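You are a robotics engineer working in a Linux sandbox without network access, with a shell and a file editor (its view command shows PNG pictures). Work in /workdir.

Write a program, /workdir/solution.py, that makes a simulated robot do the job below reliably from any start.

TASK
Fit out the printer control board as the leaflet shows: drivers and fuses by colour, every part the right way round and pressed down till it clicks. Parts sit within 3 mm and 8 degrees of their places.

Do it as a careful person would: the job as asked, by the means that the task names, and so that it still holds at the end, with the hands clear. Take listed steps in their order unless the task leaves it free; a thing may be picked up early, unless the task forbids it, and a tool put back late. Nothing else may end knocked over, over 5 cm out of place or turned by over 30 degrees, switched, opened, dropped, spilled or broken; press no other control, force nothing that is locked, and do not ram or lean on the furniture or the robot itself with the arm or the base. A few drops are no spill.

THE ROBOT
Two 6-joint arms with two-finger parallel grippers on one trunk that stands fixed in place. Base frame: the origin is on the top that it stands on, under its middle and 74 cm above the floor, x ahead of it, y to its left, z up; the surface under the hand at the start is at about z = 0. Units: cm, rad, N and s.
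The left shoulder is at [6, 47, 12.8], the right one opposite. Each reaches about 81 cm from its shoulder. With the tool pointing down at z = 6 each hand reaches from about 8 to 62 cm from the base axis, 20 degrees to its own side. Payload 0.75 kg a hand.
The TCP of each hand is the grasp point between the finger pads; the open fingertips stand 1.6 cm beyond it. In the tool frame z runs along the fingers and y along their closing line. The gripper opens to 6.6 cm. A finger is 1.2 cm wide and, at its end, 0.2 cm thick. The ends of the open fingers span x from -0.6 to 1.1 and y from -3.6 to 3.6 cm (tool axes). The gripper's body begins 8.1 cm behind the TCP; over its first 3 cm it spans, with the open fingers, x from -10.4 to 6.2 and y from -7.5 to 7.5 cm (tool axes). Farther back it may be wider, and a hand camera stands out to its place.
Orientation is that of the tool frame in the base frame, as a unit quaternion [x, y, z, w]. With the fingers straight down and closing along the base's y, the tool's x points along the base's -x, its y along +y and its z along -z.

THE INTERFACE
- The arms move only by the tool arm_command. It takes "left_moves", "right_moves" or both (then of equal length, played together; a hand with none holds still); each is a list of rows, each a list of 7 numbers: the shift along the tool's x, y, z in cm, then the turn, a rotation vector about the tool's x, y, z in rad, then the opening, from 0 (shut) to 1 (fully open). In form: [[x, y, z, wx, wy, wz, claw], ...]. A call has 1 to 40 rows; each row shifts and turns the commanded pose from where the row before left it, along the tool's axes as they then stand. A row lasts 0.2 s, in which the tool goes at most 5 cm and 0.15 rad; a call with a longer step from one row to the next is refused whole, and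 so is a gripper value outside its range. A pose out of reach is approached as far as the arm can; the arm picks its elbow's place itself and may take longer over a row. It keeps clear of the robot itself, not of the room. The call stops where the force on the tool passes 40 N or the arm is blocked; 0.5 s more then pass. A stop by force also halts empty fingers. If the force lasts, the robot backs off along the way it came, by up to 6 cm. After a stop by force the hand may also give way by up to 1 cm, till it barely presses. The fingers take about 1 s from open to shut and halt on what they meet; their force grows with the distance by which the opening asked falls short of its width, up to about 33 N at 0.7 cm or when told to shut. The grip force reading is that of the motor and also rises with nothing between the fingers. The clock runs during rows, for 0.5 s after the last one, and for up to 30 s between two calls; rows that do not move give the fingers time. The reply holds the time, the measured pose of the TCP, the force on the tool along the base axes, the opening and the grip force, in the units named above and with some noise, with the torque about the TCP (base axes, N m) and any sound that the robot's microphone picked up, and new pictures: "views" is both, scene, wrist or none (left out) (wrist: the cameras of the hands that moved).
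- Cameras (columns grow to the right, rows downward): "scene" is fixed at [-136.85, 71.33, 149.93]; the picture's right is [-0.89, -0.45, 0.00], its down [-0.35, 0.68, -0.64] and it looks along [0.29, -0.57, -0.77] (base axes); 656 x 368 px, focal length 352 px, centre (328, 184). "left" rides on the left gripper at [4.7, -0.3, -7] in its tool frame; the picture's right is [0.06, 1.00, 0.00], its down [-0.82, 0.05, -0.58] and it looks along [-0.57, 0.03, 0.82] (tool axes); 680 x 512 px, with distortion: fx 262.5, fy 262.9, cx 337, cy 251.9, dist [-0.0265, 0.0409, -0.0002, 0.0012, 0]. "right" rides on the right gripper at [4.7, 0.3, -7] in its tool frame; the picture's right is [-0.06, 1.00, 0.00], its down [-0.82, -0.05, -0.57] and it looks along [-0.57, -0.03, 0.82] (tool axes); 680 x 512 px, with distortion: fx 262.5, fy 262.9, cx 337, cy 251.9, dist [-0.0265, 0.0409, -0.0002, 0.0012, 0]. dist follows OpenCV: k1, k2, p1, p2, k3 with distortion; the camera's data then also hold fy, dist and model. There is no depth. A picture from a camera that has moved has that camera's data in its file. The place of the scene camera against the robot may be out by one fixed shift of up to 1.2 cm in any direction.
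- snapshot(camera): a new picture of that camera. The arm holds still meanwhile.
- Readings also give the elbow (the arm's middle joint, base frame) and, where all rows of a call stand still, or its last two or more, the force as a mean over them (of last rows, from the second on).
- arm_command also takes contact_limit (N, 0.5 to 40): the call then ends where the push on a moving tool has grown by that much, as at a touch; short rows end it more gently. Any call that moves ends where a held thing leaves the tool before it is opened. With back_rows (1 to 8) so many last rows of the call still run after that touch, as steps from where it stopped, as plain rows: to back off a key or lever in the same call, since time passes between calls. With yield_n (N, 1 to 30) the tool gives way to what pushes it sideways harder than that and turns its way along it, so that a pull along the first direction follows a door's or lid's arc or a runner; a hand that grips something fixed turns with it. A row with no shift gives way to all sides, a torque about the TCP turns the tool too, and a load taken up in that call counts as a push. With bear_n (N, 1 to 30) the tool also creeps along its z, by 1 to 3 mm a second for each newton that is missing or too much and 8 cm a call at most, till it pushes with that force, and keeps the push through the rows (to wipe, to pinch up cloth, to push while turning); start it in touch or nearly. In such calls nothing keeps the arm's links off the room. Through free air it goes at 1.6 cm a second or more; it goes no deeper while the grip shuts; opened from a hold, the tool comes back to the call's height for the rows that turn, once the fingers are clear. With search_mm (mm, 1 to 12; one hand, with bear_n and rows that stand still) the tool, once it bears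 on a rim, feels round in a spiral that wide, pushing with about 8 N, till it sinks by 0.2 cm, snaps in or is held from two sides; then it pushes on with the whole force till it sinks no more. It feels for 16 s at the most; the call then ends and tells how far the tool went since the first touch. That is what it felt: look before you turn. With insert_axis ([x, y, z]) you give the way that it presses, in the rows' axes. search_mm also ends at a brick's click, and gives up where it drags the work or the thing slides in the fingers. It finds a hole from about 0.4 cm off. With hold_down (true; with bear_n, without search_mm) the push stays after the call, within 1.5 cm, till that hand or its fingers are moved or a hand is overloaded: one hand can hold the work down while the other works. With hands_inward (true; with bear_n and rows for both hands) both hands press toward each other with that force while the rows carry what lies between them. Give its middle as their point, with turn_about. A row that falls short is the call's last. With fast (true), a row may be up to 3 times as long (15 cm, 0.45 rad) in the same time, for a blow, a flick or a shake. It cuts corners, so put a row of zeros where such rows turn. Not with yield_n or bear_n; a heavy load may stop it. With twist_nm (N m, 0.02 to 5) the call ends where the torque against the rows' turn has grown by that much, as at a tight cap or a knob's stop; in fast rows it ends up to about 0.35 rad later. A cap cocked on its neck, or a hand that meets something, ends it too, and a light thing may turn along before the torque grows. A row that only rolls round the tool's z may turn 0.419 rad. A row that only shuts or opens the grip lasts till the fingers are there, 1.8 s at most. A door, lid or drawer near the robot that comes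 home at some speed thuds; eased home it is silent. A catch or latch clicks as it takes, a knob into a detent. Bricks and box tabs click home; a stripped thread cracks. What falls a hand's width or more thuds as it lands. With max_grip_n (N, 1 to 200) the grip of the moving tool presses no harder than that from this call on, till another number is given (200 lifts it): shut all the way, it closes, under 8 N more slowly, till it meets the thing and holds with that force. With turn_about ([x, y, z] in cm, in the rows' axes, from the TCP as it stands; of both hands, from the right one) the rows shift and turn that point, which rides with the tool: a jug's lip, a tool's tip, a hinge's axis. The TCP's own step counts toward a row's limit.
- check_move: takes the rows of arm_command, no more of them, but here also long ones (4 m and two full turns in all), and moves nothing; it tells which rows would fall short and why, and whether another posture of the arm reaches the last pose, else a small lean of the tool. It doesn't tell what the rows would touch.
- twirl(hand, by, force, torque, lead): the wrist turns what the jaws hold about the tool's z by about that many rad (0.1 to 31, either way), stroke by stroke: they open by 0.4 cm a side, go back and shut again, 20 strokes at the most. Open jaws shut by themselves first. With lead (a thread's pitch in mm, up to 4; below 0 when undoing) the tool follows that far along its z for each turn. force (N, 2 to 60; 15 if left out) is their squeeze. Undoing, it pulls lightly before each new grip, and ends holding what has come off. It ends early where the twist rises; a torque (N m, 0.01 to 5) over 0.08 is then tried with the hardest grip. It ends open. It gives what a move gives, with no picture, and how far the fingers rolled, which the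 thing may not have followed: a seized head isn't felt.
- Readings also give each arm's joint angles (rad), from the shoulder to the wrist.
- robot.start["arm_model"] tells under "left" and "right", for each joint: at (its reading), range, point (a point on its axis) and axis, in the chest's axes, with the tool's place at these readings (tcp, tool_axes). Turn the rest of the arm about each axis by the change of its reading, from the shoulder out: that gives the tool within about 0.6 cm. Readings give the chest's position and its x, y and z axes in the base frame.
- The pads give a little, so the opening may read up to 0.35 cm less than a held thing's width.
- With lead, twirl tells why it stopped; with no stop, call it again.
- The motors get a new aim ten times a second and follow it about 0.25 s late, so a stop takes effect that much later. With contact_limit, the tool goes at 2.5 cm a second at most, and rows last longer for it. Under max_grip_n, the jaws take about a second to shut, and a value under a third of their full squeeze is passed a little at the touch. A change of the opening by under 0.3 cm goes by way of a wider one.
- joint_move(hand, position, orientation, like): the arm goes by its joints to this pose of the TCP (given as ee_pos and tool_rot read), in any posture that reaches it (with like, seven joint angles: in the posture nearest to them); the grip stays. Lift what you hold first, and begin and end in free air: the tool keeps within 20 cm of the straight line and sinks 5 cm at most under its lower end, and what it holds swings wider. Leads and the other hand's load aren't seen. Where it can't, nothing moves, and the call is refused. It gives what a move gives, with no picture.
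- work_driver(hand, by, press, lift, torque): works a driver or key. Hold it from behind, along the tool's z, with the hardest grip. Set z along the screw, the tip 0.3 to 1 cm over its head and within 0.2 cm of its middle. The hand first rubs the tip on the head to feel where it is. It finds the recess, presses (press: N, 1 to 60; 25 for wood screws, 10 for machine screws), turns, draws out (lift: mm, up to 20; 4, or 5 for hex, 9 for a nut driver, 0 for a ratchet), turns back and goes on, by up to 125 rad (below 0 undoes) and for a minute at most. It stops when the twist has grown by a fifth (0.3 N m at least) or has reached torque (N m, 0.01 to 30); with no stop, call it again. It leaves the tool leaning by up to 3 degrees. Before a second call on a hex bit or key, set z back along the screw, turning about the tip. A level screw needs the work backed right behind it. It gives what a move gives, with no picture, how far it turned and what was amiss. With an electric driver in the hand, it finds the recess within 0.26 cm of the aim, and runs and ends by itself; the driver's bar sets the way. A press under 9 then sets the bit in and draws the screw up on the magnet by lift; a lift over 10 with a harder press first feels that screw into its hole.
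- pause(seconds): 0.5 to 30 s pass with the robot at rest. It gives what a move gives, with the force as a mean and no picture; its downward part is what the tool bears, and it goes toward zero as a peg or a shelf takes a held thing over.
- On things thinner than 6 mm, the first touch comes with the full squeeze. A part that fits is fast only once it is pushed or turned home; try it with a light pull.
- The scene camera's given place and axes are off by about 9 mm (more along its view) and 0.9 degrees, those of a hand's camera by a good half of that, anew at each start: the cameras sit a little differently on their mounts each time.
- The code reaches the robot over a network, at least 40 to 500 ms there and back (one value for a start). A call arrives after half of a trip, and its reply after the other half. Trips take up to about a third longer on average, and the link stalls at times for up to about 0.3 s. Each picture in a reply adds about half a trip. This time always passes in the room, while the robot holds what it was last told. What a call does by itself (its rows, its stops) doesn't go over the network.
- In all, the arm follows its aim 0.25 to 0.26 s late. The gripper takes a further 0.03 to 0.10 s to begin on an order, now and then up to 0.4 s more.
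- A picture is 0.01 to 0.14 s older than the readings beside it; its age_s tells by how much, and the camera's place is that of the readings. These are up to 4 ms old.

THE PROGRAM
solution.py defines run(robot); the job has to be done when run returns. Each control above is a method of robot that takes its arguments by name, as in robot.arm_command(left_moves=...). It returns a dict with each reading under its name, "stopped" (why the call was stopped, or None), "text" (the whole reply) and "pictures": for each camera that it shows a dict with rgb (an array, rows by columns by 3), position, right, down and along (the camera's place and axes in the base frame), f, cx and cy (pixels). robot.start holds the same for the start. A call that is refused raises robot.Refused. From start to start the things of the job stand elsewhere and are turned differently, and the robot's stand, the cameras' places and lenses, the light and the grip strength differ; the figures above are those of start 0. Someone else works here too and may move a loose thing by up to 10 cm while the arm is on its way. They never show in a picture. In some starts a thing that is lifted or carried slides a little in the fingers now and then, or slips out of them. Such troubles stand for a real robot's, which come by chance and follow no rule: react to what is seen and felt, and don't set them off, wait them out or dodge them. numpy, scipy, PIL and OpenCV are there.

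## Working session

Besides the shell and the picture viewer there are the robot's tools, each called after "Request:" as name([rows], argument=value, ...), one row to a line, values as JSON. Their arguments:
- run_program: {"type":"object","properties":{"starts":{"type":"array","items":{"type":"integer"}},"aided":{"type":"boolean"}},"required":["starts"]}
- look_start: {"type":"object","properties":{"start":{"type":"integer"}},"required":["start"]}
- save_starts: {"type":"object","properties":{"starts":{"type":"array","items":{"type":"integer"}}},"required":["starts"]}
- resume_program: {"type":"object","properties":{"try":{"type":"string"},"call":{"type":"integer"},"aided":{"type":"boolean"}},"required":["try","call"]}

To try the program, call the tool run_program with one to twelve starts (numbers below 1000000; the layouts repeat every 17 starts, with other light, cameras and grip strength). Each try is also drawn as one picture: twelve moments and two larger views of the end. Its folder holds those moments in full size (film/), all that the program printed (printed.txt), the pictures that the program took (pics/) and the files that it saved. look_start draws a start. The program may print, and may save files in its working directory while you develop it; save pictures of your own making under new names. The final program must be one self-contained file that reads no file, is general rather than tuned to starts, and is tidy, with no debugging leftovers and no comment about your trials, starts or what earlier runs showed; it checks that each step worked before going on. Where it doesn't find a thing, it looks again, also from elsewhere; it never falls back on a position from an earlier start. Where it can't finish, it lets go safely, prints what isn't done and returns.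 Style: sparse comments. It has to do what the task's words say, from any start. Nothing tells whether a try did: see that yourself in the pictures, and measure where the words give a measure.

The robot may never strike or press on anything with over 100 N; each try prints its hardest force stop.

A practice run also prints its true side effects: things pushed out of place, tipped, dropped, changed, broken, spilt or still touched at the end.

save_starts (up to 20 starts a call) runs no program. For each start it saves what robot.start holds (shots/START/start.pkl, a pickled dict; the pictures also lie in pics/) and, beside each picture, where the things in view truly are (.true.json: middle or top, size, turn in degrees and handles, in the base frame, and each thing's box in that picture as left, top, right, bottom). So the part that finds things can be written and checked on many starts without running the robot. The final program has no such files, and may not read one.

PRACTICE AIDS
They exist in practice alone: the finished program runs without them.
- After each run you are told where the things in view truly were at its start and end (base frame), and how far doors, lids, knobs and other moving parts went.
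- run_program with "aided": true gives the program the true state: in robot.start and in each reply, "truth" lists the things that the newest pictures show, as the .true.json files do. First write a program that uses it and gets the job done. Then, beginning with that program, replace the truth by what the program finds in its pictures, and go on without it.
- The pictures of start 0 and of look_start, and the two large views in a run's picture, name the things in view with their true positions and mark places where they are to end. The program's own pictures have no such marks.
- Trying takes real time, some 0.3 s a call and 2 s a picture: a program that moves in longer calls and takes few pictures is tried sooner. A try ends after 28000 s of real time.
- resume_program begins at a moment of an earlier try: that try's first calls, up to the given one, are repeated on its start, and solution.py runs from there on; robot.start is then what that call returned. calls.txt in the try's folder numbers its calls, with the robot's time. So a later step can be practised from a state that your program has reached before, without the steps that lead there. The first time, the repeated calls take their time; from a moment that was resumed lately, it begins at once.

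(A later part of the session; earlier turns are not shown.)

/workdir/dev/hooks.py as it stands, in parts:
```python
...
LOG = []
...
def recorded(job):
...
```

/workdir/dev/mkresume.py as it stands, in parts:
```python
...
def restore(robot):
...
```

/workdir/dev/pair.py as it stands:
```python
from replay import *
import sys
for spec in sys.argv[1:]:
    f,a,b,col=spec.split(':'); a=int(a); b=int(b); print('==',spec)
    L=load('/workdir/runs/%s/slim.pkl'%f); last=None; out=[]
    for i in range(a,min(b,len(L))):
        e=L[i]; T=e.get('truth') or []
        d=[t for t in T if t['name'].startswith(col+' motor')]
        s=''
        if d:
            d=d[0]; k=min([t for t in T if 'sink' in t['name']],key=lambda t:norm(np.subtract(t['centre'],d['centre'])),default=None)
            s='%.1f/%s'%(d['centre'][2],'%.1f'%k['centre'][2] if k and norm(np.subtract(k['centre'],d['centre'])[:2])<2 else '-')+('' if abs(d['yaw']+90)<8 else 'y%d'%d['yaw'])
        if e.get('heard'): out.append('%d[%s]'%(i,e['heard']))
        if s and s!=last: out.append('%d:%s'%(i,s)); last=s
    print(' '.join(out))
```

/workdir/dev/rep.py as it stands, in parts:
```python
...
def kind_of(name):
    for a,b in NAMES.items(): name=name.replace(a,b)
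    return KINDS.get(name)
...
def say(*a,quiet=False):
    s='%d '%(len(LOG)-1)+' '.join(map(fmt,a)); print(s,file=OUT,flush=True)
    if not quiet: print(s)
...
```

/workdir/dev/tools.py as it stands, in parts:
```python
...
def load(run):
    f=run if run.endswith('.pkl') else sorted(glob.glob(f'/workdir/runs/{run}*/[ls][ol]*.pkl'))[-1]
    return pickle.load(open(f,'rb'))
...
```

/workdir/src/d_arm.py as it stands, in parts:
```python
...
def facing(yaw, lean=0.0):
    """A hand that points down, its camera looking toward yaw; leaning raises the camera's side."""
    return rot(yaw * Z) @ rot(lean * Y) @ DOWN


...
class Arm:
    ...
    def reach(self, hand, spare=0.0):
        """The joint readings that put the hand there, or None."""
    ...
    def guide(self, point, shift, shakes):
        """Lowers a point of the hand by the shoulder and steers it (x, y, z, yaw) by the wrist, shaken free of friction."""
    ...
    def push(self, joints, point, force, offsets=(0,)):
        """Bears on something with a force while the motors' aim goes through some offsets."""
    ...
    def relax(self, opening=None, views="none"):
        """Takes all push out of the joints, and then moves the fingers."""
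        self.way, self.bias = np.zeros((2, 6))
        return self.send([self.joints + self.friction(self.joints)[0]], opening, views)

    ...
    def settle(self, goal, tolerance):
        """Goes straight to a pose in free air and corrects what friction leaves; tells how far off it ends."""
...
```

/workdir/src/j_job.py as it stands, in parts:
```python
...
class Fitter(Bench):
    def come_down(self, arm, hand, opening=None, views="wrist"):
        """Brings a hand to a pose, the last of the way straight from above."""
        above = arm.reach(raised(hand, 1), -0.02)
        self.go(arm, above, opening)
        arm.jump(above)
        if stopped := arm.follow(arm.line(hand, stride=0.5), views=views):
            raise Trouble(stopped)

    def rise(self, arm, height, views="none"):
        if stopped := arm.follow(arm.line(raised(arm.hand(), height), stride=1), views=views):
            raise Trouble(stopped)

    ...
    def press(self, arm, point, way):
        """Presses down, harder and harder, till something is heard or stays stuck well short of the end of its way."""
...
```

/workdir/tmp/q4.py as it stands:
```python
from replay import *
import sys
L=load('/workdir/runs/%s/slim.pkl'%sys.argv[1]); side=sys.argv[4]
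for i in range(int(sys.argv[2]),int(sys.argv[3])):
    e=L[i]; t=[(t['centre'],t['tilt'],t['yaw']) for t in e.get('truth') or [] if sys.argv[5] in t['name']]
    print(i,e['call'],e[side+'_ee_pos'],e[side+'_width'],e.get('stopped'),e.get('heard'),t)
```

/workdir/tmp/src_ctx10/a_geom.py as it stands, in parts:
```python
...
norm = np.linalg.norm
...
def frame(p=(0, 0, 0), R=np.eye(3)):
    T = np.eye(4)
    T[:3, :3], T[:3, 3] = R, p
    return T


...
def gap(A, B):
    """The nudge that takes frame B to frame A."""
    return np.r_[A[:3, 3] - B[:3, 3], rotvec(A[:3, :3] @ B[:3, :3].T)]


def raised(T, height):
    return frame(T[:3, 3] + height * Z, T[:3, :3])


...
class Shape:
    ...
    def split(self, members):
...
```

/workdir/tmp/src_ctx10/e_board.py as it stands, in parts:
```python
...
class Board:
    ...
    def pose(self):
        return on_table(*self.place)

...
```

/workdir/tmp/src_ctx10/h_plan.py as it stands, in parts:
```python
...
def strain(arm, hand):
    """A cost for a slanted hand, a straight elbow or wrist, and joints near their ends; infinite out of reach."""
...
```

```bash
cd /workdir && cat dev/mkresume.py dev/hooks.py dev/build.py; ls tmp/*.py dev/; cat tmp/x4.py; tail -42 runs/028_start38/solution.py | cut -c1-260
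```

```text
from replay import *
import sys,base64
def state(f,n):
    L=load('/workdir/runs/%s/slim.pkl'%f)
    c=[d for e in L for d in notes(e,'calib')][-1]
    aims={}; opening={'left':6.6,'right':6.6}
    for e in L[1:n+1]:
        a=e['args']
        if e['call']=='joint_move': aims[a['hand']]=frame(a['position'],Rotation.from_quat(a['orientation']).as_matrix())
        for s in opening:
            for r in a.get(s+'_moves',[]): aims[s]=aims[s]@frame(r[:3],rot(np.array(r[3:6]))); opening[s]=r[6]*6.6
    parts={}
    for e in L[:n+1]:
        for t,d in e.get('notes',[]):
            if 'name' in d:
                p=parts.setdefault(d['name'],{}); p.update(pose=d['found'] if t=='exam' else d['pose'],held=d['held'],done=t=='done'); cur=d['name']
                if 'goal' in d: p['goal']=d['goal']
    B=on_table(*c['place']); boxes=[d['boxes'] for e in L[:n+1] for t,d in e.get('notes',[]) if 'boxes' in d][-1]
    boxes=[(b[0].round(3),*b[1:]) for b in boxes[18:] if (abs(carry(inv(B)@b[0],np.add(b[1],b[2])/2)[:2])>(11,7)).any()]
    side='left' if 'left_moves' in L[n]['args'] or L[n]['args'].get('hand')=='left' else 'right'
    return dict(boxes=boxes,calib=c,aims=aims,opening=opening,parts=parts,cur=cur,side=side,t=L[n]['time_s'],pos=L[n][side+'_ee_pos'],name='%s:%d'%(f,n))
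S=[state(x.split(':')[0],int(x.split(':')[1])) for x in sys.argv[1:]]
open('/workdir/tmp/state.py','w').write('''import base64
STATES=pickle.loads(base64.b64decode(%r))
def restore(robot):
    S=min(STATES,key=lambda s:norm(np.subtract(s['pos'],robot.start[s['side']+'_ee_pos']))+0.01*abs(s['t']-robot.start['time_s']))
    print(S['name'],np.subtract(S['pos'],robot.start[S['side']+'_ee_pos'])*10)
    robot.start=dict(robot.start,heard=None,pictures={s:dict(position=[0,0,0],right=X,down=Y,along=Z) for s in('left','right')})
    F=Fitter(robot); F.board.place=S['calib']['place']; F.clutter=S['boxes']
    for a in F.arms:
        a.aim=a.reach(S['aims'][a.side]@TIPS,-1); a.opening=S['opening'][a.side]
        a.__dict__.update(S['calib']['arms'][a.side]); a.learn(False)
        if a.side==S['side']: F.working=a
    for p in F.parts:
        d=S['parts'].get(p.name)
        if d:
            p.pose,p.seen,p.goal=d['pose'],True,d.get('goal')
            if d['done']: F.accept(p); F.working.latches+=1
            if p.name==S['cur']:
                part=p; p.held=d['held']; p.grip=F.working.width
    return F,part
'''%base64.b64encode(pickle.dumps(S)))
import pickle, time, traceback
np.set_printoptions(precision=2, suppress=True, linewidth=200)
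LOG = []
T0, LIMIT = time.time(), 3300


def note(tag, **data):
    LOG[-1].setdefault("notes", []).append((tag, data))
    return len(LOG) - 1


def pack(reply):
    e = dict(reply)
    e["pictures"] = {k: dict(v, rgb=cv2.imencode('.jpg', np.asarray(v['rgb'])[..., ::-1], [1, 95, cv2.IMWRITE_JPEG_SAMPLING_FACTOR, cv2.IMWRITE_JPEG_SAMPLING_FACTOR_444])[1]) for k, v in reply.get("pictures", {}).items()}
    return e


class Recorder:
    def __init__(self, robot):
        self.robot, self.start, self.Refused = robot, robot.start, robot.Refused
        LOG.append(dict(pack(robot.start), call="start", args={}))

    def __getattr__(self, name):
        def call(**args):
            t = time.time()
            if t - T0 > LIMIT: raise TimeoutError("watchdog")
            reply = getattr(self.robot, name)(**args)
            LOG.append(dict(pack(reply), call=name, args=args, real=time.time() - t))
            return reply
        return call


def recorded(job):
    def run(robot):
        t, c = time.time(), time.process_time()
        try:
            job(Recorder(robot))
        except Exception:
            print(traceback.format_exc()[-900:])
        finally:
            pickle.dump(LOG, open("log.pkl", "wb"))
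            print("calls", len(LOG), "pics", sum(len(e["pictures"]) for e in LOG), "real %.0f cpu %.0f" % (time.time() - t, time.process_time() - c))
    return run
import sys,glob,re
mods=sorted(glob.glob('/workdir/src/[a-z]_*.py'))
names=[m.split('/')[-1][:-3] for m in mods]
out=[]
for f in mods+sys.argv[1:]:
    s=open(f).read()
    s=re.sub(r'^from (%s|hooks) import \*\n+'%'|'.join(names),'',s,flags=re.M)
    if len(sys.argv)==1: s=re.sub(r'^.*# DEV\n','',s,flags=re.M)
    out.append(s.rstrip('\n'))
open('/workdir/solution.py','w').write('\n\n\n'.join(out)+'\n')
compile(open('/workdir/solution.py').read(),'s','exec')
tmp/a.py
tmp/a1.py
tmp/a10.py
tmp/a2.py
tmp/a3.py
tmp/a4.py
tmp/a5.py
tmp/a6.py
tmp/a7.py
tmp/a8.py
tmp/a9.py
tmp/b.py
tmp/ch.py
tmp/col.py
tmp/drift.py
tmp/e.py
tmp/e1.py
tmp/e2.py
tmp/e3.py
tmp/e4.py
tmp/e5.py
tmp/fz.py
tmp/lay.py
tmp/mk.py
tmp/q.py
tmp/q1.py
tmp/q2.py
tmp/q3.py
tmp/q4.py
tmp/q5.py
tmp/q6.py
tmp/q7.py
tmp/rad.py
tmp/sk.py
tmp/state.py
tmp/v1.py
tmp/v2.py
tmp/v3.py
tmp/v4.py
tmp/w1.py
tmp/w10.py
tmp/w11.py
tmp/w12.py
tmp/w2.py
tmp/w3.py
tmp/w4.py
tmp/w5.py
tmp/w6.py
tmp/w7.py
tmp/w8.py
tmp/w9.py
tmp/x.py
tmp/x1.py
tmp/x2.py
tmp/x3.py
tmp/x4.py

dev/:
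armfit.py
armfit2.py
ba0.py
ba1.py
ba2.py
base0.py
build.py
cal_board.py
cal_board2.py
cal_finger.py
cal_geom.py
cal_holder.py
cal_parts.py
calib.py
ed.py
ed1.py
fz.py
hooks.py
lint.py
mkresume.py
mont.py
only.py
pair.py
prep.py
rep.py
replay.py
s_exam.py
s_held.py
slim.py
stiff.py
summ.py
t_boardin.py
t_close.py
t_exam.py
t_held.py
t_help.py
t_plan.py
t_replan.py
t_rival.py
t_slide.py
t_stage.py
t_survey.py
tools.py
track.py
v_exam.py
x0.py
x1.py
x2.py
x3.py
x4.py
x5.py
DONE=[]
def extra(F,part):
    k=int(abs(LOG[0]['left_ee_pos'][0])*100)%4
    if part is F.parts[4+min(k+1,3)] and F.parts[4+k].fitted and not DONE:
        DONE.append(1); say('FORCED',F.parts[k].name); F.refit(F.parts[k]); say('UNLATCHED',F.unlatched())
        if not F.parts[4+k].fitted: raise RuntimeError('spoilt')
        F.mend_latches(part)
def give_up(part):
    TRIES[part]=TRIES.get(part,0)+1
    return TRIES[part]>10 or part.searches>1

def tr(tag,part,arm):
    e=LOG[-1]; T=e.get('truth') or []
    d=[t for t in T if kind_of(t['name']) is part.base.kind]
    s=[]
    if d:
        d=d[0]; k=min([t for t in T if 'sink' in t['name']],key=lambda t:norm(np.subtract(t['centre'],d['centre'])),default=d)
        s=[np.array(d['centre']),d['tilt'],np.array(k['centre']),k['tilt'],k['yaw']]
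    say(tag,e.get('heard') or '',*s,'hand',(arm.hand()[:3,3]-part.goal[:3,3])*10,'F',arm.force,'w',arm.width)
def job(robot):
    F,part=restore(robot); arm=F.working; tr('start',part,arm)
    part.pose=arm.hand()@part.held; part.held=None
    arm.send([],3.0); tr('open',part,arm)
    F.rise(arm,2.5); tr('rise',part,arm)
    part.pose=part.goal
    hand=frame(carry(part.goal,1.6*Z),arm.hand()[:3,:3])
    F.come_down(arm,raised(hand,0.6),0,'none'); tr('above',part,arm)
    arm.guide(hand[:3,3],gap(raised(hand,0.3),arm.hand())[[0,1,2,5]],(-8,6,-4,0)); tr('guide',part,arm)
    start=arm.hand()
    for force in (1,2,4,6,8,11):
        arm.push(arm.reach(raised(start,arm.hand()[2,3]-start[2,3]),-1),hand[:3,3],-force*Z); tr('push%d'%force,part,arm)
    for force in (11,5,2,17,2):
        arm.push(arm.reach(raised(start,arm.hand()[2,3]-start[2,3]),-1),hand[:3,3],-force*Z,np.outer((6,-6,0),SHAKE)); tr('shake%d'%force,part,arm)
    F.rise(arm,2); tr('rise',part,arm)
    drv=part.base
    g=frame((0,0,0.72),np.c_[Y,X,-Z]); opts=[g,g@frame(R=rot(np.pi*Z))]
    g=min(opts,key=lambda g:strain(arm,drv.pose@g))
    drv.fitted=False; F.board.features.pop(drv,None); part.pose=None
    plan=SimpleNamespace(arm=arm,grasp=g,width=2.03,wide=3.1,loose=3.1,goal=drv.pose,cost=0)
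    F.come_down(arm,raised(drv.pose@g,2.5),3.1)
    arm.settle(drv.pose@g,0.07); tr('around',part,arm)
    arm.relax(0); tr('grip',part,arm)
    drv.held=inv(arm.hand())@drv.pose; drv.grip=arm.width
    F.rise(arm,2.5); tr('lift',part,arm)
    F.look_at_held=lambda p,v:F.check_hold(p)
    try: F.insert(drv,plan)
    except Trouble as t: say(t)
    tr('insert',part,arm)
    F.let_go(drv,3.1); tr('let go',part,arm)
    F.rise(arm,3); tr('rise',part,arm)
    print([(i,e['heard']) for i,e in enumerate(LOG) if e.get('heard')])
run=recorded(job)
```

```bash
cd /workdir && ./py tmp/q4.py 033_start58 279 286 right "red motor"; ./py tmp/q4.py 033_start58 195 196 right "red motor"; ./py tmp/q4.py 033_start60 60 66 left "red motor";  ./py tmp/q4.py 033_start60 92 93 left "red motor"; ./py tmp/q4.py 033_start56 219 227 left "red motor";  ./py tmp/q4.py 033_start56 233 236 left "red motor"; awk '$1>=206 && $1<=236' runs/033_start56/out.txt | grep -E "plan|grip|press|down|home|held" | cut -c1-130
```

```text
279 arm_command [27.08, 0.72, 5.09] 1.95 None None [([27.1, 0.9, 2.9], 0, -90.0)]
280 arm_command [27.06, 0.82, 4.34] 1.95 None None [([27.1, 1.0, 2.2], 1, -90.0)]
281 arm_command [27.01, 0.79, 4.12] 1.95 None None [([27.0, 1.0, 2.0], 1, -90.0)]
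282 arm_command [27.0, 0.79, 4.08] 1.95 None None [([27.0, 1.0, 2.0], 1, -90.0)]
283 arm_command [27.0, 0.78, 4.04] 1.95 None None [([27.0, 1.0, 2.0], 1, -90.0)]
284 arm_command [27.02, 0.75, 3.86] 1.95 None None [([27.0, 1.0, 2.1], 0, -90.0)]
285 arm_command [26.99, 0.57, 5.15] 2.02 None None [([27.0, 0.8, 3.3], 0, -90.0)]
195 arm_command [26.27, -35.0, 21.44] 6.58 None None [([27.1, 0.7, 2.0], 0, -90.0)]
60 arm_command [26.38, -0.02, 4.22] 1.51 None None [([27.0, 0.4, 2.2], 0, -90.0)]
61 arm_command [26.32, -0.05, 3.95] 1.51 None None [([26.9, 0.4, 2.0], 1, -90.0)]
62 arm_command [26.3, -0.02, 3.78] 1.52 None None [([26.9, 0.4, 2.0], 1, -90.0)]
63 arm_command [26.29, -0.01, 3.76] 1.52 None None [([26.9, 0.4, 2.0], 1, -90.0)]
64 arm_command [26.3, 0.0, 3.74] 1.52 None None [([26.9, 0.4, 2.0], 1, -90.0)]
65 arm_command [26.13, 0.06, 5.39] 1.51 None None [([26.7, 0.5, 3.6], 1, -90.0)]
92 arm_command [26.55, 0.28, 3.91] 1.48 None None [([27.1, 0.7, 2.0], 0, -90.0)]
219 arm_command [32.31, 0.13, 3.35] 1.45 None None [([32.1, 0.7, 2.2], 1, -90.0)]
220 arm_command [32.36, 0.09, 3.23] 1.45 None None [([32.1, 0.7, 2.0], 1, -90.0)]
221 arm_command [32.36, 0.1, 3.23] 1.45 None None [([32.1, 0.7, 2.0], 1, -90.0)]
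222 arm_command [32.37, 0.1, 3.22] 1.45 None None [([32.1, 0.7, 2.0], 1, -90.0)]
223 arm_command [32.37, 0.1, 3.22] 1.45 None None [([32.1, 0.7, 2.0], 1, -90.0)]
224 arm_command [32.36, 0.09, 3.25] 1.45 None None [([32.1, 0.7, 2.0], 1, -90.0)]
225 arm_command [32.36, 0.07, 3.24] 2.68 None None [([32.1, 0.7, 2.0], 0, -90.0)]
226 arm_command [32.36, 0.13, 5.72] 2.68 None None [([32.1, 0.7, 2.0], 0, -90.0)]
233 arm_command [31.71, 0.49, 3.9] 0.0 None None [([32.1, 0.7, 2.0], 0, -90.0)]
234 arm_command [31.72, 0.5, 3.88] 0.0 None snap [([32.1, 0.7, 2.0], 0, -90.0)]
235 arm_command [31.64, 0.59, 6.33] 0.0 None None [([32.1, 0.7, 2.0], 0, -90.0)]
206 plan red driver left 4.64 tip [0.0 -2.6 8.0] dir [0.0 -0.3 -1.0] w 1.54 2.64
211 grip red driver miss 0.11 width -0.09 off [0.3 -0.4 -0.7]
212 held red driver fit 1.02 a 0.85 d [0.1 -0.3 -0.6] 0 err [0.5 7.5 -1.8] T0 y1
215 held red driver fit 0.31 a 0.95 d [-0.0 -0.1 0.9] 0 err [-0.3 4.3 -0.3] T1 y1
219 down red driver miss [0.2 -0.4 -1.8 0.0]
220 press 11 1.20 [-0.5 0.4] [-6.1 7.8 9.6] False
221 press 17 1.23 [-0.5 0.4] [-1.8 3.5 16.9] False
222 press 23 1.33 [-0.6 0.4] [-0.5 2.2 23.5] False
223 press 29 1.34 [-0.6 0.4] [-2.4 4.3 27.6] False
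223 pressed red driver miss [-0.4 0.0 -0.5 -0.0] click False
234 press 11 0.19 [-0.0 -0.1] [5.0 -10.2 13.8] True
234 home red driver click True off [-0.1 1.3 -1.5]
```

```bash
cd /workdir && ./py dev/mkresume.py 033_start59:359 033_start53:394 && cat > tmp/x5.py <<'E'
def tr(tag,sink,arm):
    e=LOG[-1]; T=e.get('truth') or []
    d=[t for t in T if kind_of(t['name']) is sink.base.kind]; s=[]
    if d:
        d=d[0]; k=min([t for t in T if 'sink' in t['name']],key=lambda t:norm(np.subtract(t['centre'],d['centre'])),default=d)
        s=[np.array(d['centre']),d['tilt'],np.array(k['centre']),k['tilt']]
    say(tag,e.get('heard') or '',*s,'hand',(arm.hand()[:3,3]-sink.base.pose[:3,3])*10,'F',arm.force,'w',arm.width)
def astride(F,sink,first=True):
    driver=sink.base; top=driver.pose@frame(driver.kind.shape.hi[2]*Z); arm=F.working
    hand=min([top@frame(R=facing(yaw)) for yaw in(0,np.pi)],key=lambda h:strain(arm,h))
    if first: F.come_down(arm,raised(hand,2.2),2.5,'none')
    arm.settle(raised(hand,0.5),0.09); tr('around',sink,arm)
    arm.relax(1.55); tr('near',sink,arm)
    arm.sound=None
    arm.guide(hand[:3,3],gap(raised(hand,-0.1),arm.hand())[[0,1,2,5]],(-8,6,-4,0)); tr('guide',sink,arm)
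    if not arm.sound: F.press(arm,hand[:3,3],0.3); tr('pressed',sink,arm)
    ok=arm.clicked
    arm.relax(2.5); tr('open',sink,arm)
    return ok,hand
def loosen(F,sink,hand,h):
    arm=F.working
    arm.settle(raised(hand,0.3),0.09); arm.relax(0); tr('grip',sink,arm); start=arm.hand()
    for force in(6,12,18,24):
        arm.push(arm.reach(start,-1),start[:3,3],force*Z); tr('pull%d'%force,sink,arm)
        if arm.hand()[2,3]>start[2,3]+h: break
    arm.push(arm.reach(start,-1),start[:3,3],-3*Z); tr('back',sink,arm)
    arm.relax(2.5); tr('open',sink,arm)
def job(robot):
    F,part=restore(robot); arm=F.working
    for k,sink in enumerate([F.parts[6],F.parts[5]]):
        ok,hand=astride(F,sink)
        for _ in range(2-k):
            loosen(F,sink,hand,0.2); astride(F,sink,False)
        F.rise(arm,3)
    print([(i,e['heard']) for i,e in enumerate(LOG) if e.get('heard')])
run=recorded(job)
E
./py dev/build.py dev/hooks.py dev/rep.py tmp/state.py tmp/x5.py; grep -n "^ *359\|^ *360" runs/033_start59/calls.txt | cut -c1-200; ./py -c "
from replay import *
L=load('/workdir/runs/033_start59/slim.pkl'); print(L[359]['time_s'],L[360]['time_s'])"
```

```text
359:359 1032.0 s arm_command
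360:360 1034.5 s arm_command
1032.0 1034.5
```

Request:
resume_program(try="033_start59", call=359, aided=true)

```text
start 59: the program ran to its end; ended at 1126 s after 71 calls; force stops 0; side effects: none; picture: runs/034_start59/film.png
truly, at the start (base frame, cm): purple motor driver middle [38.2, 25.2, 0.6], turned 172.0 degrees; red motor driver middle [42.2, 7.1, 0.6], turned 105.0 degrees; yellow motor driver middle [39.6, 13.4, 0.6], turned -68.0 degrees; pink motor driver middle [27.0, 8.8, 0.6], turned 109.0 degrees; brown fuse middle [27.2, -2.7, 1.7], turned -88.0 degrees; wide terminal plug middle [22.7, -17.3, 1.2], turned -178.0 degrees; narrow terminal plug middle [34.0, -6.3, 1.2], turned -47.0 degrees; relay middle [36.5, 3.3, 1.5], turned -52.0 degrees; radio module middle [36.9, -14.5, 0.8], turned -78.0 degrees; memory card middle [21.1, 18.6, 2.2], turned -90.0 degrees; memory stick middle [21.1, 13.2, 2.9], turned -90.0 degrees; heat sink middle [32.6, -2.6, 0.8], turned 158.0 degrees; heat sink middle [39.7, -23.6, 0.8], turned -33.0 degrees; leaflet middle [56.0, 3.6, 13.3], turned -86.0 degrees; fuse holder middle [26.7, -23.3, 0.7], turned -90.0 degrees; driver holder middle [26.7, 16.0, 0.9], turned -90.0 degrees
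truly, at the end (base frame, cm): purple motor driver middle [27.1, 4.0, 2.0], turned -89.0 degrees; red motor driver middle [27.1, 0.7, 2.0], turned -90.0 degrees; yellow motor driver middle [27.1, -2.6, 2.0], turned -90.0 degrees; pink motor driver middle [27.1, -5.9, 2.0], turned -90.0 degrees; brown fuse middle [13.5, 0.5, 0.3], turned -163.0 degrees; wide terminal plug middle [22.7, -17.3, 1.2], turned -178.0 degrees; narrow terminal plug middle [34.0, -6.3, 1.2], turned -47.0 degrees; relay middle [36.5, 3.3, 1.5], turned -52.0 degrees; radio module middle [36.9, -14.5, 0.8], turned -78.0 degrees; memory card middle [21.1, 18.6, 2.2], turned -90.0 degrees; memory stick middle [21.1, 13.2, 2.9], turned -90.0 degrees; heat sink middle [27.1, 0.7, 3.2], turned -90.0 degrees; heat sink middle [27.1, 4.0, 3.1], turned -90.0 degrees; heat sink middle [27.1, -2.6, 3.2], turned 90.0 degrees; driver holder middle [26.7, 16.0, 0.9], turned -90.0 degrees; small gear middle [25.7, 39.5, 0.8], turned -90.0 degrees
2.0] F [-3.5 -7.0 2.7] w 1.49
24 pressed snap [27.1 -2.6 2.0] 0 [27.1 -2.6 3.1] 0 hand [-0.3 0.4 11.0] F [-2.0 -3.2 9.5] w 1.49
25 open  [27.1 -2.6 2.0] 0 [27.1 -2.6 3.1] 0 hand [-1.0 0.8 11.1] F [-0.6 -0.5 -3.2] w 2.50
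28 grip  [27.1 -2.6 2.0] 0 [27.1 -2.6 3.1] 0 hand [0.2 -0.6 14.0] F [1.7 1.1 -0.1] w 1.31
29 pull6 pop [27.1 -2.6 2.0] 0 [27.1 -2.5 3.3] 0 hand [0.4 0.5 15.7] F [1.0 1.9 -5.1] w 1.31
30 pull12  [27.1 -2.6 2.0] 0 [27.2 -2.3 4.0] 1 hand [1.5 2.5 22.6] F [2.4 3.6 -6.0] w 1.31
31 back  [27.1 -2.6 2.0] 0 [27.2 -2.5 3.3] 0 hand [0.5 0.5 15.9] F [-2.3 -3.3 2.5] w 1.31
32 open  [27.1 -2.6 2.0] 0 [27.1 -2.6 3.2] 0 hand [0.3 0.5 15.4] F [0.1 1.1 -2.9] w 2.51
33 around  [27.1 -2.6 2.0] 0 [27.1 -2.6 3.2] 0 hand [-0.7 -0.2 15.5] F [-7.4 -14.3 -1.1] w 2.51
34 near  [27.1 -2.6 2.0] 0 [27.1 -2.6 3.2] 0 hand [-0.7 -0.2 15.7] F [-2.0 -5.1 -2.3] w 1.51
35 guide  [27.1 -2.6 2.0] 0 [27.1 -2.6 3.2] 0 hand [-0.1 -0.1 11.1] F [0.7 1.6 5.9] w 1.51
39 pressed  [27.1 -2.6 2.0] 0 [27.1 -2.6 3.2] 0 hand [-0.2 -0.2 10.9] F [4.2 8.3 29.2] w 1.51
40 open  [27.1 -2.6 2.0] 0 [27.1 -2.6 3.2] 0 hand [-3.9 -0.0 10.9] F [5.6 14.1 2.6] w 2.49
46 around  [27.1 0.7 2.0] 0 [27.1 0.7 3.1] 0 hand [-0.0 -0.6 15.2] F [0.5 1.2 2.1] w 2.52
47 near  [27.1 0.7 2.0] 0 [27.1 0.7 3.1] 0 hand [0.1 -1.1 16.3] F [-3.7 -10.1 -3.3] w 1.50
48 guide  [27.1 0.7 2.0] 0 [27.1 0.7 3.1] 0 hand [-0.5 -0.8 11.3] F [-3.8 -9.6 5.8] w 1.51
52 pressed  [27.1 0.7 2.0] 0 [27.1 0.7 3.1] 0 hand [-0.5 -0.9 11.1] F [-2.0 -4.8 26.5] w 1.51
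53 open  [27.1 0.7 2.0] 0 [27.1 0.7 3.1] 0 hand [-2.4 -0.8 11.6] F [-5.0 -9.3 -2.4] w 2.55
58 grip  [27.1 0.7 2.0] 0 [27.1 0.7 3.1] 0 hand [0.0 0.4 14.6] F [-0.6 -3.2 0.0] w 1.29
59 pull6 pop [27.1 0.7 2.0] 0 [27.1 0.8 3.3] 0 hand [0.4 1.1 17.2] F [1.0 0.6 -7.2] w 1.29
60 back  [27.1 0.7 2.0] 0 [27.1 0.7 3.2] 0 hand [0.0 0.6 15.6] F [0.3 -1.5 2.5] w 1.29
61 open  [27.1 0.7 2.0] 0 [27.1 0.7 3.2] 0 hand [-0.0 0.6 15.6] F [0.4 1.1 -2.2] w 2.50
63 around  [27.1 0.7 2.0] 0 [27.1 0.7 3.2] 0 hand [0.2 0.2 15.8] F [-1.8 -4.1 -1.0] w 2.50
64 near  [27.1 0.7 2.0] 0 [27.1 0.7 3.2] 0 hand [-0.1 -0.8 15.8] F [-3.0 -8.0 -3.2] w 1.50
65 guide  [27.1 0.7 2.0] 0 [27.1 0.7 3.2] 0 hand [0.6 0.9 11.3] F [-4.1 -7.8 5.9] w 1.50
69 pressed  [27.1 0.7 2.0] 0 [27.1 0.7 3.2] 0 hand [0.5 0.9 11.3] F [-6.4 -13.9 23.7] w 1.50
70 open  [27.1 0.7 2.0] 0 [27.1 0.7 3.2] 0 hand [-1.0 0.7 11.7] F [-0.1 -1.0 -1.5] w 2.50
[(8, 'snap'), (15, 'pop'), (24, 'snap'), (29, 'pop'), (59, 'pop')]
calls 72 pics 1 real 75 cpu 0
```

```bash
cd /workdir && grep -v " done " runs/034_start59/out.txt | head -24 | cut -c1-170
```

```text
5 around  [27.1 -2.6 2.0] 0 [27.1 -2.6 3.1] 0 hand [0.1 0.3 15.1] F [-0.1 -0.6 1.7] w 2.50
6 near  [27.1 -2.6 2.0] 0 [27.1 -2.6 3.1] 0 hand [0.2 0.4 15.0] F [2.9 7.2 0.3] w 1.63
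7 guide  [27.1 -2.6 2.0] 0 [27.1 -2.6 3.1] 0 hand [-0.4 0.2 10.7] F [-1.1 -3.1 3.4] w 1.63
8 heard snap
8 press 11 0.21 [-0.1 0.1] [1.3 2.8 12.5] True
8 pressed snap [27.1 -2.6 2.0] 1 [27.1 -2.6 3.1] 1 hand [-0.3 0.1 10.5] F [1.3 2.8 12.5] w 1.62
9 open  [27.1 -2.6 2.0] 0 [27.1 -2.6 3.1] 0 hand [-4.7 0.4 10.8] F [0.1 1.8 2.0] w 2.45
14 grip  [27.1 -2.6 2.0] 0 [27.1 -2.6 3.1] 0 hand [-0.3 0.9 14.6] F [1.4 3.0 0.0] w 1.33
15 heard pop
15 pull6 pop [27.1 -2.6 2.4] 0 [27.1 -2.6 3.4] 0 hand [0.3 1.2 17.7] F [5.0 8.8 -6.8] w 1.33
16 back  [27.1 -2.6 2.2] 0 [27.1 -2.6 3.3] 0 hand [-0.5 0.7 16.4] F [1.5 2.7 4.6] w 1.33
17 open  [27.1 -2.6 2.2] 0 [27.1 -2.6 3.2] 0 hand [-0.7 0.3 15.1] F [-2.6 -3.2 -3.1] w 2.48
21 around  [27.1 -2.6 2.2] 0 [27.1 -2.6 3.2] 0 hand [0.5 0.2 14.4] F [4.5 10.1 -0.2] w 2.48
22 near  [27.1 -2.6 2.2] 0 [27.1 -2.6 3.2] 0 hand [0.5 0.3 14.4] F [0.7 2.2 -0.7] w 1.49
23 guide  [27.1 -2.6 2.1] 0 [27.1 -2.6 3.2] 0 hand [-0.0 1.0 12.0] F [-3.5 -7.0 2.7] w 1.49
24 heard snap
24 press 11 1.03 [0.2 0.7] [-2.0 -3.2 9.5] True
24 pressed snap [27.1 -2.6 2.0] 0 [27.1 -2.6 3.1] 0 hand [-0.3 0.4 11.0] F [-2.0 -3.2 9.5] w 1.49
25 open  [27.1 -2.6 2.0] 0 [27.1 -2.6 3.1] 0 hand [-1.0 0.8 11.1] F [-0.6 -0.5 -3.2] w 2.50
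28 grip  [27.1 -2.6 2.0] 0 [27.1 -2.6 3.1] 0 hand [0.2 -0.6 14.0] F [1.7 1.1 -0.1] w 1.31
29 heard pop
29 pull6 pop [27.1 -2.6 2.0] 0 [27.1 -2.5 3.3] 0 hand [0.4 0.5 15.7] F [1.0 1.9 -5.1] w 1.31
30 pull12  [27.1 -2.6 2.0] 0 [27.2 -2.3 4.0] 1 hand [1.5 2.5 22.6] F [2.4 3.6 -6.0] w 1.31
31 back  [27.1 -2.6 2.0] 0 [27.2 -2.5 3.3] 0 hand [0.5 0.5 15.9] F [-2.3 -3.3 2.5] w 1.31
```

```bash
cd /workdir && ./py dev/pair.py 033_start56:256:760:pink | cut -c1-1200; awk '$1>=634 && $1<=662' runs/033_start56/out.txt | grep -v "poise\|holder" | cut -c1-150;  awk '$1>=428 && $1<=450' runs/033_start56/out.txt | grep -v "poise\|holder" | cut -c1-150; ./py dev/pair.py 033_start56:420:452:red
```

```text
== 033_start56:256:760:pink
256:0.6/-y20 262:3.0/-y19 263:5.0/- 264:4.6/- 265:4.5/- 266:3.5/- 267:3.1/- 268:2.8/- 269:2.7/- 270:2.1/- 273[snap] 274[pop] 275[snap] 275:2.0/- 301[snap] 331[snap] 357[snap] 373[pop] 379[pop] 406[snap] 407[pop] 415[snap] 458[pop] 492[snap] 517[pop, snap] 519[pop] 532[snap] 533[pop] 540[snap] 619:2.0/5.4 621:2.0/4.5 622:2.0/3.8 623:2.0/3.7 625:2.0/3.4 652:2.0/- 653:2.0/5.4 654:2.0/5.3 655:2.0/4.3 656:2.0/3.9 657:2.0/3.8 658:2.0/3.7 659:2.0/3.6 660:2.0/3.4 671:2.0/- 672:2.0/5.2 674:2.0/4.2 675:2.0/3.8 676:2.0/3.7 677:2.0/3.4 705:2.0/- 706:2.0/5.3 708:2.0/4.4 709:2.0/3.8 710:2.0/3.7 711:2.0/3.5 712:2.0/3.4 721:2.0/- 722:2.0/5.3 724:2.0/4.4 725:2.0/3.8 727:2.0/3.7 729:2.0/3.4 755:2.0/- 758:2.0/4.5 759:2.0/4.0
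634 ramp [0.2 -1.1 -1.9] [-8.9 -13.0 6.4]
635 ramp [0.2 -0.8 -1.7] [-4.3 -6.2 10.9]
636 ramp [0.2 0.6 -1.3] [-8.6 -11.3 12.2]
637 ramp [0.5 1.9 -1.5] [-6.1 -9.4 14.4]
638 ramp [0.6 2.0 -1.6] [-5.2 -8.1 16.1]
639 ramp [0.7 2.0 -1.6] [-8.5 -12.9 16.0]
640 ramp [0.7 1.6 -1.6] [-7.8 -11.7 18.2]
641 ramp [0.9 0.9 -1.9] [-9.5 -12.1 19.9]
641 home sink pink driver click False off [0.9 0.9 -1.9]
644 exam sink pink driver fit 1.99 a 0.97 d [-1.0 0.3 3.2] 1 lead 1.22 B 3.77 at [32.0 -5.4 3.4] t1 err [0.2 3.8 -0.2] T180 y-179
644 plan sink pink driver right 2.41 tip [0.0 -0.0 6.9] dir [0.0 0.0 -1.0] w 1.91 3.01
648 pre sink pink driver fit 1.13 a 0.96 d [-0.2 0.3 -0.9] 1 err [-0.1 4.1 -1.1] T180 y-178
651 grip sink pink driver miss 0.10 width -0.04 off [-0.7 -0.6 -0.5]
652 held sink pink driver fit -0.16 a 0.88 d [-3.0 -0.0 1.4] 0 err [-3.3 4.7 -0.2] T180 y-179
655 held sink pink driver fit 0.43 a 0.91 d [0.2 -0.1 -0.5] 0 err [-2.9 4.5 -0.4] T179 y-179
655 hover sink pink driver board [0.6 0.1 0.5]
660 down sink pink driver miss [0.3 0.2 -3.2 0.1]
662 check sink pink driver fit 1.39 a 0.92 d [1.9 -0.0 -1.4] 14 err [-2.6 4.8 -3.6] T173 y1
430 held sink red driver fit 0.52 a 0.74 d [-0.1 -0.1 -0.2] 0 err [0.7 4.9 -0.9] T1 y-179
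430 hover sink red driver board [1.6 1.1 -1.3]
434 down sink red driver miss [1.1 0.9 -4.4 0.2]
436 check sink red driver fit 0.77 a 0.91 d [0.1 -0.5 0.4] 2 err [-0.3 5.0 -1.2] T0 y-179
442 ramp [-0.5 -0.4 -0.9] [-1.5 0.7 6.7]
443 ramp [0.1 -0.7 -1.1] [-5.6 12.5 6.1]
444 ramp [0.9 -1.1 -0.8] [-5.1 10.3 7.9]
445 ramp [1.0 -1.3 -0.9] [-2.0 4.2 12.0]
446 ramp [0.3 -1.3 -1.4] [-5.0 11.0 9.5]
447 ramp [0.5 -1.5 -1.6] [-3.4 5.5 13.3]
448 ramp [0.8 -1.2 -1.5] [-2.1 5.5 15.5]
449 ramp [1.9 -0.6 -2.0] [-5.6 11.9 15.8]
450 ramp [3.4 0.2 -1.9] [-3.8 6.4 17.2]
450 home sink red driver click False off [3.4 0.2 -1.9]
== 033_start56:420:452:red
420:2.0/- 428:2.0/5.4 429:2.0/- 430:2.0/4.5 431:2.0/3.7 432:2.0/3.6 434:2.0/3.5 435:2.0/3.2 441:2.0/3.1 451:2.0/3.0
```

```bash
cd /workdir && cat > tmp/q8.py <<'E'
from replay import *
import sys
for spec in sys.argv[1:]:
    f,a,b,col=spec.split(':'); L=load('/workdir/runs/%s/slim.pkl'%f); last=None; print(spec)
    for i in range(int(a),int(b)):
        e=L[i]; T=e.get('truth') or []; d=[t for t in T if t['name'].startswith(col+' motor')]
        if not d: continue
        d=d[0]; k=min([t for t in T if 'sink' in t['name']],key=lambda t:norm(np.subtract(t['centre'],d['centre'])),default=d)
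        s=(d['centre'],d['tilt'],d['yaw'],k['centre'],k['tilt'],k['yaw'],e.get('heard'))
        if s!=last: print(' ',i,*s)
        last=s
E
./py tmp/q8.py 033_start56:433:493:red 033_start56:558:578:red 033_start53:440:468:yellow 033_start53:183:208:purple; awk '$1>=600 && $1<=622' runs/033_start56/out.txt | grep -v "poise\|holder" | cut -c1-170
```

```text
033_start56:433:493:red
  433 [32.1, 0.7, 2.0] 0 -90.0 [32.1, 0.7, 3.6] 1 90.0 None
  434 [32.1, 0.7, 2.0] 0 -90.0 [32.0, 0.7, 3.5] 1 90.0 None
  435 [32.1, 0.7, 2.0] 0 -90.0 [32.1, 0.7, 3.2] 0 90.0 None
  440 [32.1, 0.7, 2.0] 0 -90.0 [32.1, 0.7, 3.2] 1 90.0 None
  441 [32.1, 0.7, 2.0] 0 -90.0 [32.2, 0.7, 3.1] 7 90.0 None
  442 [32.1, 0.7, 2.0] 0 -90.0 [32.2, 0.6, 3.1] 10 91.0 None
  443 [32.1, 0.7, 2.0] 0 -90.0 [32.3, 0.6, 3.1] 11 91.0 None
  444 [32.1, 0.7, 2.0] 0 -90.0 [32.4, 0.6, 3.1] 9 91.0 None
  446 [32.1, 0.7, 2.0] 0 -90.0 [32.3, 0.6, 3.1] 14 91.0 None
  447 [32.1, 0.7, 2.0] 0 -90.0 [32.4, 0.6, 3.1] 14 91.0 None
  449 [32.1, 0.7, 2.0] 0 -90.0 [32.5, 0.6, 3.1] 13 91.0 None
  450 [32.1, 0.7, 2.0] 0 -90.0 [32.6, 0.6, 3.1] 13 91.0 None
  451 [32.1, 0.7, 2.0] 0 -90.0 [32.9, 0.7, 3.0] 7 89.0 None
  458 [32.1, 0.7, 2.0] 1 -92.0 [32.9, 0.6, 3.0] 9 86.0 pop
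  459 [32.1, 0.7, 2.0] 0 -91.0 [32.1, 4.0, 3.1] 0 -90.0 None
  460 [32.1, 0.7, 2.0] 0 -91.0 [32.9, 0.6, 5.3] 7 90.0 None
  461 [32.1, 0.7, 2.0] 0 -91.0 [32.8, 0.6, 5.3] 7 90.0 None
  462 [32.1, 0.7, 2.0] 0 -91.0 [32.8, 0.7, 4.3] 7 90.0 None
  463 [32.1, 0.7, 2.0] 0 -91.0 [33.2, 0.9, 3.7] 6 91.0 None
  464 [32.1, 0.7, 2.0] 0 -91.0 [33.2, 0.7, 3.7] 6 91.0 None
  465 [32.1, 0.7, 2.0] 0 -91.0 [33.0, 0.8, 3.5] 7 90.0 None
  466 [32.1, 0.7, 2.0] 0 -91.0 [33.3, 0.7, 3.4] 6 91.0 None
  467 [32.1, 0.7, 2.0] 0 -91.0 [33.0, 0.7, 3.3] 7 90.0 None
  468 [32.1, 0.7, 2.0] 0 -91.0 [33.0, 0.7, 3.0] 7 90.0 None
  477 [32.1, 0.7, 2.0] 0 -90.0 [33.0, 0.8, 3.1] 1 93.0 None
  478 [32.1, 0.7, 2.0] 0 -90.0 [32.1, 4.0, 3.1] 0 -90.0 None
  480 [32.1, 0.7, 2.0] 0 -90.0 [31.9, 0.7, 5.4] 2 90.0 None
  481 [32.1, 0.7, 2.0] 0 -90.0 [31.9, 0.7, 4.4] 2 90.0 None
  482 [32.1, 0.7, 2.0] 0 -90.0 [32.0, 0.8, 4.0] 2 90.0 None
  483 [32.1, 0.7, 2.0] 0 -90.0 [32.1, 0.7, 3.8] 2 90.0 None
  484 [32.1, 0.7, 2.0] 0 -90.0 [32.1, 0.6, 3.7] 2 90.0 None
  485 [32.1, 0.7, 2.0] 2 -90.0 [32.1, 0.6, 3.3] 2 90.0 None
  486 [32.1, 0.7, 2.0] 0 -90.0 [32.1, 0.7, 3.2] 0 90.0 None
  492 [32.1, 0.7, 2.0] 1 -90.0 [32.1, 0.7, 3.0] 1 90.0 snap
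033_start56:558:578:red
  558 [32.1, 0.7, 2.0] 0 -90.0 [32.3, 0.6, 3.5] 0 -90.0 None
  559 [32.1, 0.7, 2.0] 0 -90.0 [32.4, 0.7, 3.3] 1 -90.0 None
  560 [32.1, 0.7, 2.0] 0 -90.0 [32.5, 0.7, 3.1] 7 -90.0 None
  566 [32.1, 0.7, 2.0] 0 -90.0 [32.5, 0.8, 3.1] 3 -90.0 None
  567 [32.1, 0.7, 2.0] 0 -90.0 [32.6, 0.8, 3.1] 2 -90.0 None
  568 [32.1, 0.7, 2.0] 0 -90.0 [32.7, 0.8, 3.1] 5 -91.0 None
  569 [32.1, 0.7, 2.0] 0 -90.0 [32.7, 0.8, 3.1] 6 -91.0 None
  570 [32.1, 0.7, 2.0] 0 -90.0 [32.8, 0.8, 3.1] 5 -91.0 None
  571 [32.1, 0.7, 2.0] 0 -90.0 [32.8, 0.8, 3.1] 8 -91.0 None
  572 [32.1, 0.7, 2.0] 0 -90.0 [33.0, 0.8, 3.0] 11 -90.0 None
  573 [32.1, 0.7, 2.0] 0 -90.0 [33.0, 0.8, 3.0] 11 -91.0 None
  574 [32.1, 0.7, 2.0] 0 -90.0 [33.1, 0.8, 3.0] 11 -91.0 None
  576 [32.1, 0.7, 2.0] 0 -90.0 [32.1, 4.0, 3.1] 0 -90.0 None
033_start53:440:468:yellow
  440 [27.1, -2.6, 2.0] 0 -90.0 [27.1, -2.6, 3.7] 1 90.0 None
  441 [27.1, -2.6, 2.0] 0 -90.0 [27.1, -2.5, 3.5] 1 91.0 None
  442 [27.1, -2.6, 2.0] 0 -90.0 [27.1, -2.6, 3.3] 2 90.0 None
  443 [27.1, -2.6, 2.0] 0 -90.0 [27.1, -2.6, 3.2] 0 90.0 None
  449 [27.1, -2.6, 2.0] 0 -90.0 [27.1, -2.5, 3.1] 13 89.0 None
  450 [27.1, -2.6, 2.0] 0 -90.0 [27.1, -2.5, 3.1] 16 89.0 None
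  451 [27.1, -2.6, 2.0] 0 -90.0 [27.2, -2.4, 3.2] 18 87.0 None
  452 [27.1, -2.6, 2.0] 0 -90.0 [27.3, -2.4, 3.2] 18 87.0 None
  454 [27.1, -2.6, 2.0] 0 -90.0 [27.4, -2.5, 3.2] 13 87.0 None
  455 [27.1, -2.6, 2.0] 0 -90.0 [27.5, -2.5, 3.1] 7 86.0 None
  456 [27.1, -2.6, 2.0] 0 -90.0 [27.5, -2.5, 3.1] 6 87.0 None
  459 [27.1, -2.6, 2.0] 0 -90.0 [27.8, -2.6, 3.0] 7 89.0 None
  467 [27.1, -2.6, 2.0] 0 -90.0 [27.1, 0.7, 3.1] 0 91.0 None
033_start53:183:208:purple
  183 [27.1, 4.0, 2.0] 0 -90.0 [27.0, 4.0, 3.6] 1 90.0 None
  184 [27.1, 4.0, 2.0] 0 -90.0 [27.1, 4.1, 3.6] 2 90.0 None
  185 [27.1, 4.0, 2.0] 0 -90.0 [27.2, 4.2, 3.4] 2 90.0 None
  186 [27.1, 4.0, 2.0] 0 -90.0 [27.1, 4.0, 3.2] 0 90.0 None
  191 [27.1, 4.0, 2.0] 0 -90.0 [27.1, 4.0, 3.2] 5 90.0 None
  192 [27.1, 4.0, 2.0] 0 -90.0 [27.1, 4.0, 3.2] 10 88.0 None
  193 [27.1, 4.0, 2.0] 0 -90.0 [27.1, 4.1, 3.1] 13 87.0 None
  194 [27.1, 4.0, 2.0] 0 -90.0 [27.2, 4.1, 3.1] 11 88.0 None
  195 [27.1, 4.0, 2.0] 0 -90.0 [27.3, 4.1, 3.1] 9 88.0 None
  196 [27.1, 4.0, 2.0] 0 -90.0 [27.3, 4.1, 3.1] 6 87.0 None
  197 [27.1, 4.0, 2.0] 0 -90.0 [27.4, 4.1, 3.1] 6 88.0 None
  198 [27.1, 4.0, 2.0] 0 -90.0 [27.4, 4.1, 3.1] 7 88.0 None
  199 [27.1, 4.0, 2.0] 0 -90.0 [27.3, 4.1, 3.1] 13 88.0 None
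  200 [27.1, 4.0, 2.0] 0 -90.0 [27.2, 4.1, 3.1] 13 88.0 None
  202 [27.1, 4.0, 2.0] 0 -90.0 [27.5, 4.0, 3.1] 7 90.0 None
608 TROUBLE heat sink of the pink driver not found
611 exam sink pink driver fit 1.81 a 0.98 d [0.4 -0.5 -0.2] 180 lead 0.15 B 2.56 at [37.4 0.6 0.7] t1 err [-0.9 5.0 -0.7] T180 y1
612 exam sink pink driver fit 1.85 a 0.99 d [0.0 0.1 -0.1] 0 lead 0.61 B 2.79 at [37.4 0.6 0.7] t1 err [-0.9 5.2 -0.7] T180 y-179
612 plan sink pink driver right 2.81 tip [0.0 -0.2 6.2] dir [0.0 -0.1 -1.0] w 1.91 3.01
615 pre sink pink driver fit 1.37 a 0.94 d [-0.0 -0.1 -0.4] 0 err [-1.0 5.1 -1.2] T180 y-179
617 grip sink pink driver miss 0.11 width -0.05 off [-1.3 0.0 -0.3]
618 held sink pink driver fit 0.81 a 0.85 d [0.2 -0.1 -0.4] 0 err [-0.2 5.4 -2.0] T179 y-179
621 held sink pink driver fit 0.69 a 0.92 d [-0.2 -0.0 -0.6] 0 err [0.9 3.7 -1.5] T179 y-179
621 hover sink pink driver board [-0.5 -0.1 0.6]
```

```bash
cd /workdir && cat dev/v_exam.py dev/t_exam.py; ./py dev/v_exam.py 033_start56:612 033_start56:644 033_start56:282 2>&1 | tail
```

```text
from replay import *
R=Run('runs/%s/log.pkl'%sys.argv[1]); cols=[]
for i in map(int,sys.argv[2].split(',')):
    d=[d for t in('exam','pre','held','check') for d in notes(R.L[i],t)][-1]
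    for j in d['views']: cols.append(np.vstack(show(R.view(j),KINDS[d['kind']],d['found'],size=200)))
n=8; cols+=[0*cols[0]]*(-len(cols)%n if len(cols)>n else 0)
cv2.imwrite('tmp/v.png',np.vstack([np.hstack(cols[k:k+n]) for k in range(0,len(cols),n)])[...,::-1])
from replay import *
import g_scene
from g_scene import *
import time,os,multiprocessing as mp
cv2.setNumThreads(1)
tl=lambda T:np.arccos(T[2,2].clip(-1,1))/DEG
def verdict(f,t):
    if t is None or norm((f.middle-t['centre'])*(1,1,3))>1.4: return 'far'
    if abs(tl(f.pose)-t['tilt'])>10: return 'tilt'
    per=360/len(f.kind.turns)
    if t['tilt']<30 and abs((heading(f.pose)/DEG-t['yaw']+per/2)%per-per/2)>10: return 'yaw'
    return 'ok'
def job(r):
    R=Run(r); seen=set(); out=[]
    for i,d in R.tagged('exam'):
        kind=KINDS[d['kind']]; key=(d["kind"],d["views"][0],len(d["views"]) if "start25" in r else 0)
        if key in seen or not any(w in d['kind'] for w in WANT): continue
        seen.add(key); t=truth_at(R.L,i,kind,d['point']); there=t is not None and norm((t['centre']-d['point'])[:2])<1.8
        if not there and d['fit']<0.1: continue
        vs=[R.view(k) for k in d['views']]; res=[]
        for v in VARS:
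            exec(v,globals())
            f=recognise(vs,kind,d['point'],Space(d['boxes']),True,d['hints'][1:],d['hints'][:1])
            res.append((verdict(f,truth_at(R.L,i,kind,f.middle)),f.fit,f.agreement,f.lead,f.belief))
        out.append((r,i,kind.name,there,res))
    return out
WANT=sys.argv[2].split(','); VARS=sys.argv[3:] or ['']
if __name__=='__main__':
    runs=sorted(d.split('/')[-1] for p in sys.argv[1].split(',') for d in glob.glob('/workdir/runs/%s*'%p))
    out=sum(mp.Pool(2,maxtasksperchild=1).map(job,runs,1),[]); pickle.dump(out,open('tmp/exam.pkl','wb'))
    for k in sorted({o[2] for o in out}):
        for n,v in enumerate(VARS):
            T=[o for o in out if o[2]==k and o[3]]; F=[o for o in out if o[2]==k and not o[3]]; ok=np.array([o[4][n][1:] for o in T if o[4][n][0]=='ok']).reshape(-1,4)
            print('%-12s v%d ok %d/%d'%(k,n,len(ok),len(T)),'B',np.sort(ok[:,3])[:4].round(1),'fit',np.sort(ok[:,0])[:3].round(1),'lead',np.sort(ok[:,2])[:3].round(1),'med',np.median(ok,0).round(1),'BAD',' '.join('%s:%d %s B%.1f L%.1f'%(o[0][1:3]+o[0][-3:],o[1],o[4][n][0],o[4][n][4],o[4][n][3]) for o in T if o[4][n][0]!='ok'),'| false',' '.join('%s:%d/%.1f'%(o[0][-2:],o[1],o[4][n][4]) for o in sorted(F,key=lambda o:-o[4][n][4]) if o[4][n][4]>1.3))
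Traceback (most recent call last):
  File "/workdir/dev/v_exam.py", line 2, in <module>
    R=Run('runs/%s/log.pkl'%sys.argv[1]); cols=[]
  File "/workdir/dev/replay.py", line 14, in __init__
    s.L=L=load(f); s.arms={k:Arm(Fake(L[0]),k) for k in('left','right')}
          ~~~~^^^
  File "/workdir/dev/tools.py", line 6, in load
    return pickle.load(open(f,'rb'))
                       ~~~~^^^^^^^^
FileNotFoundError: [Errno 2] No such file or directory: 'runs/033_start56:612/log.pkl'
```

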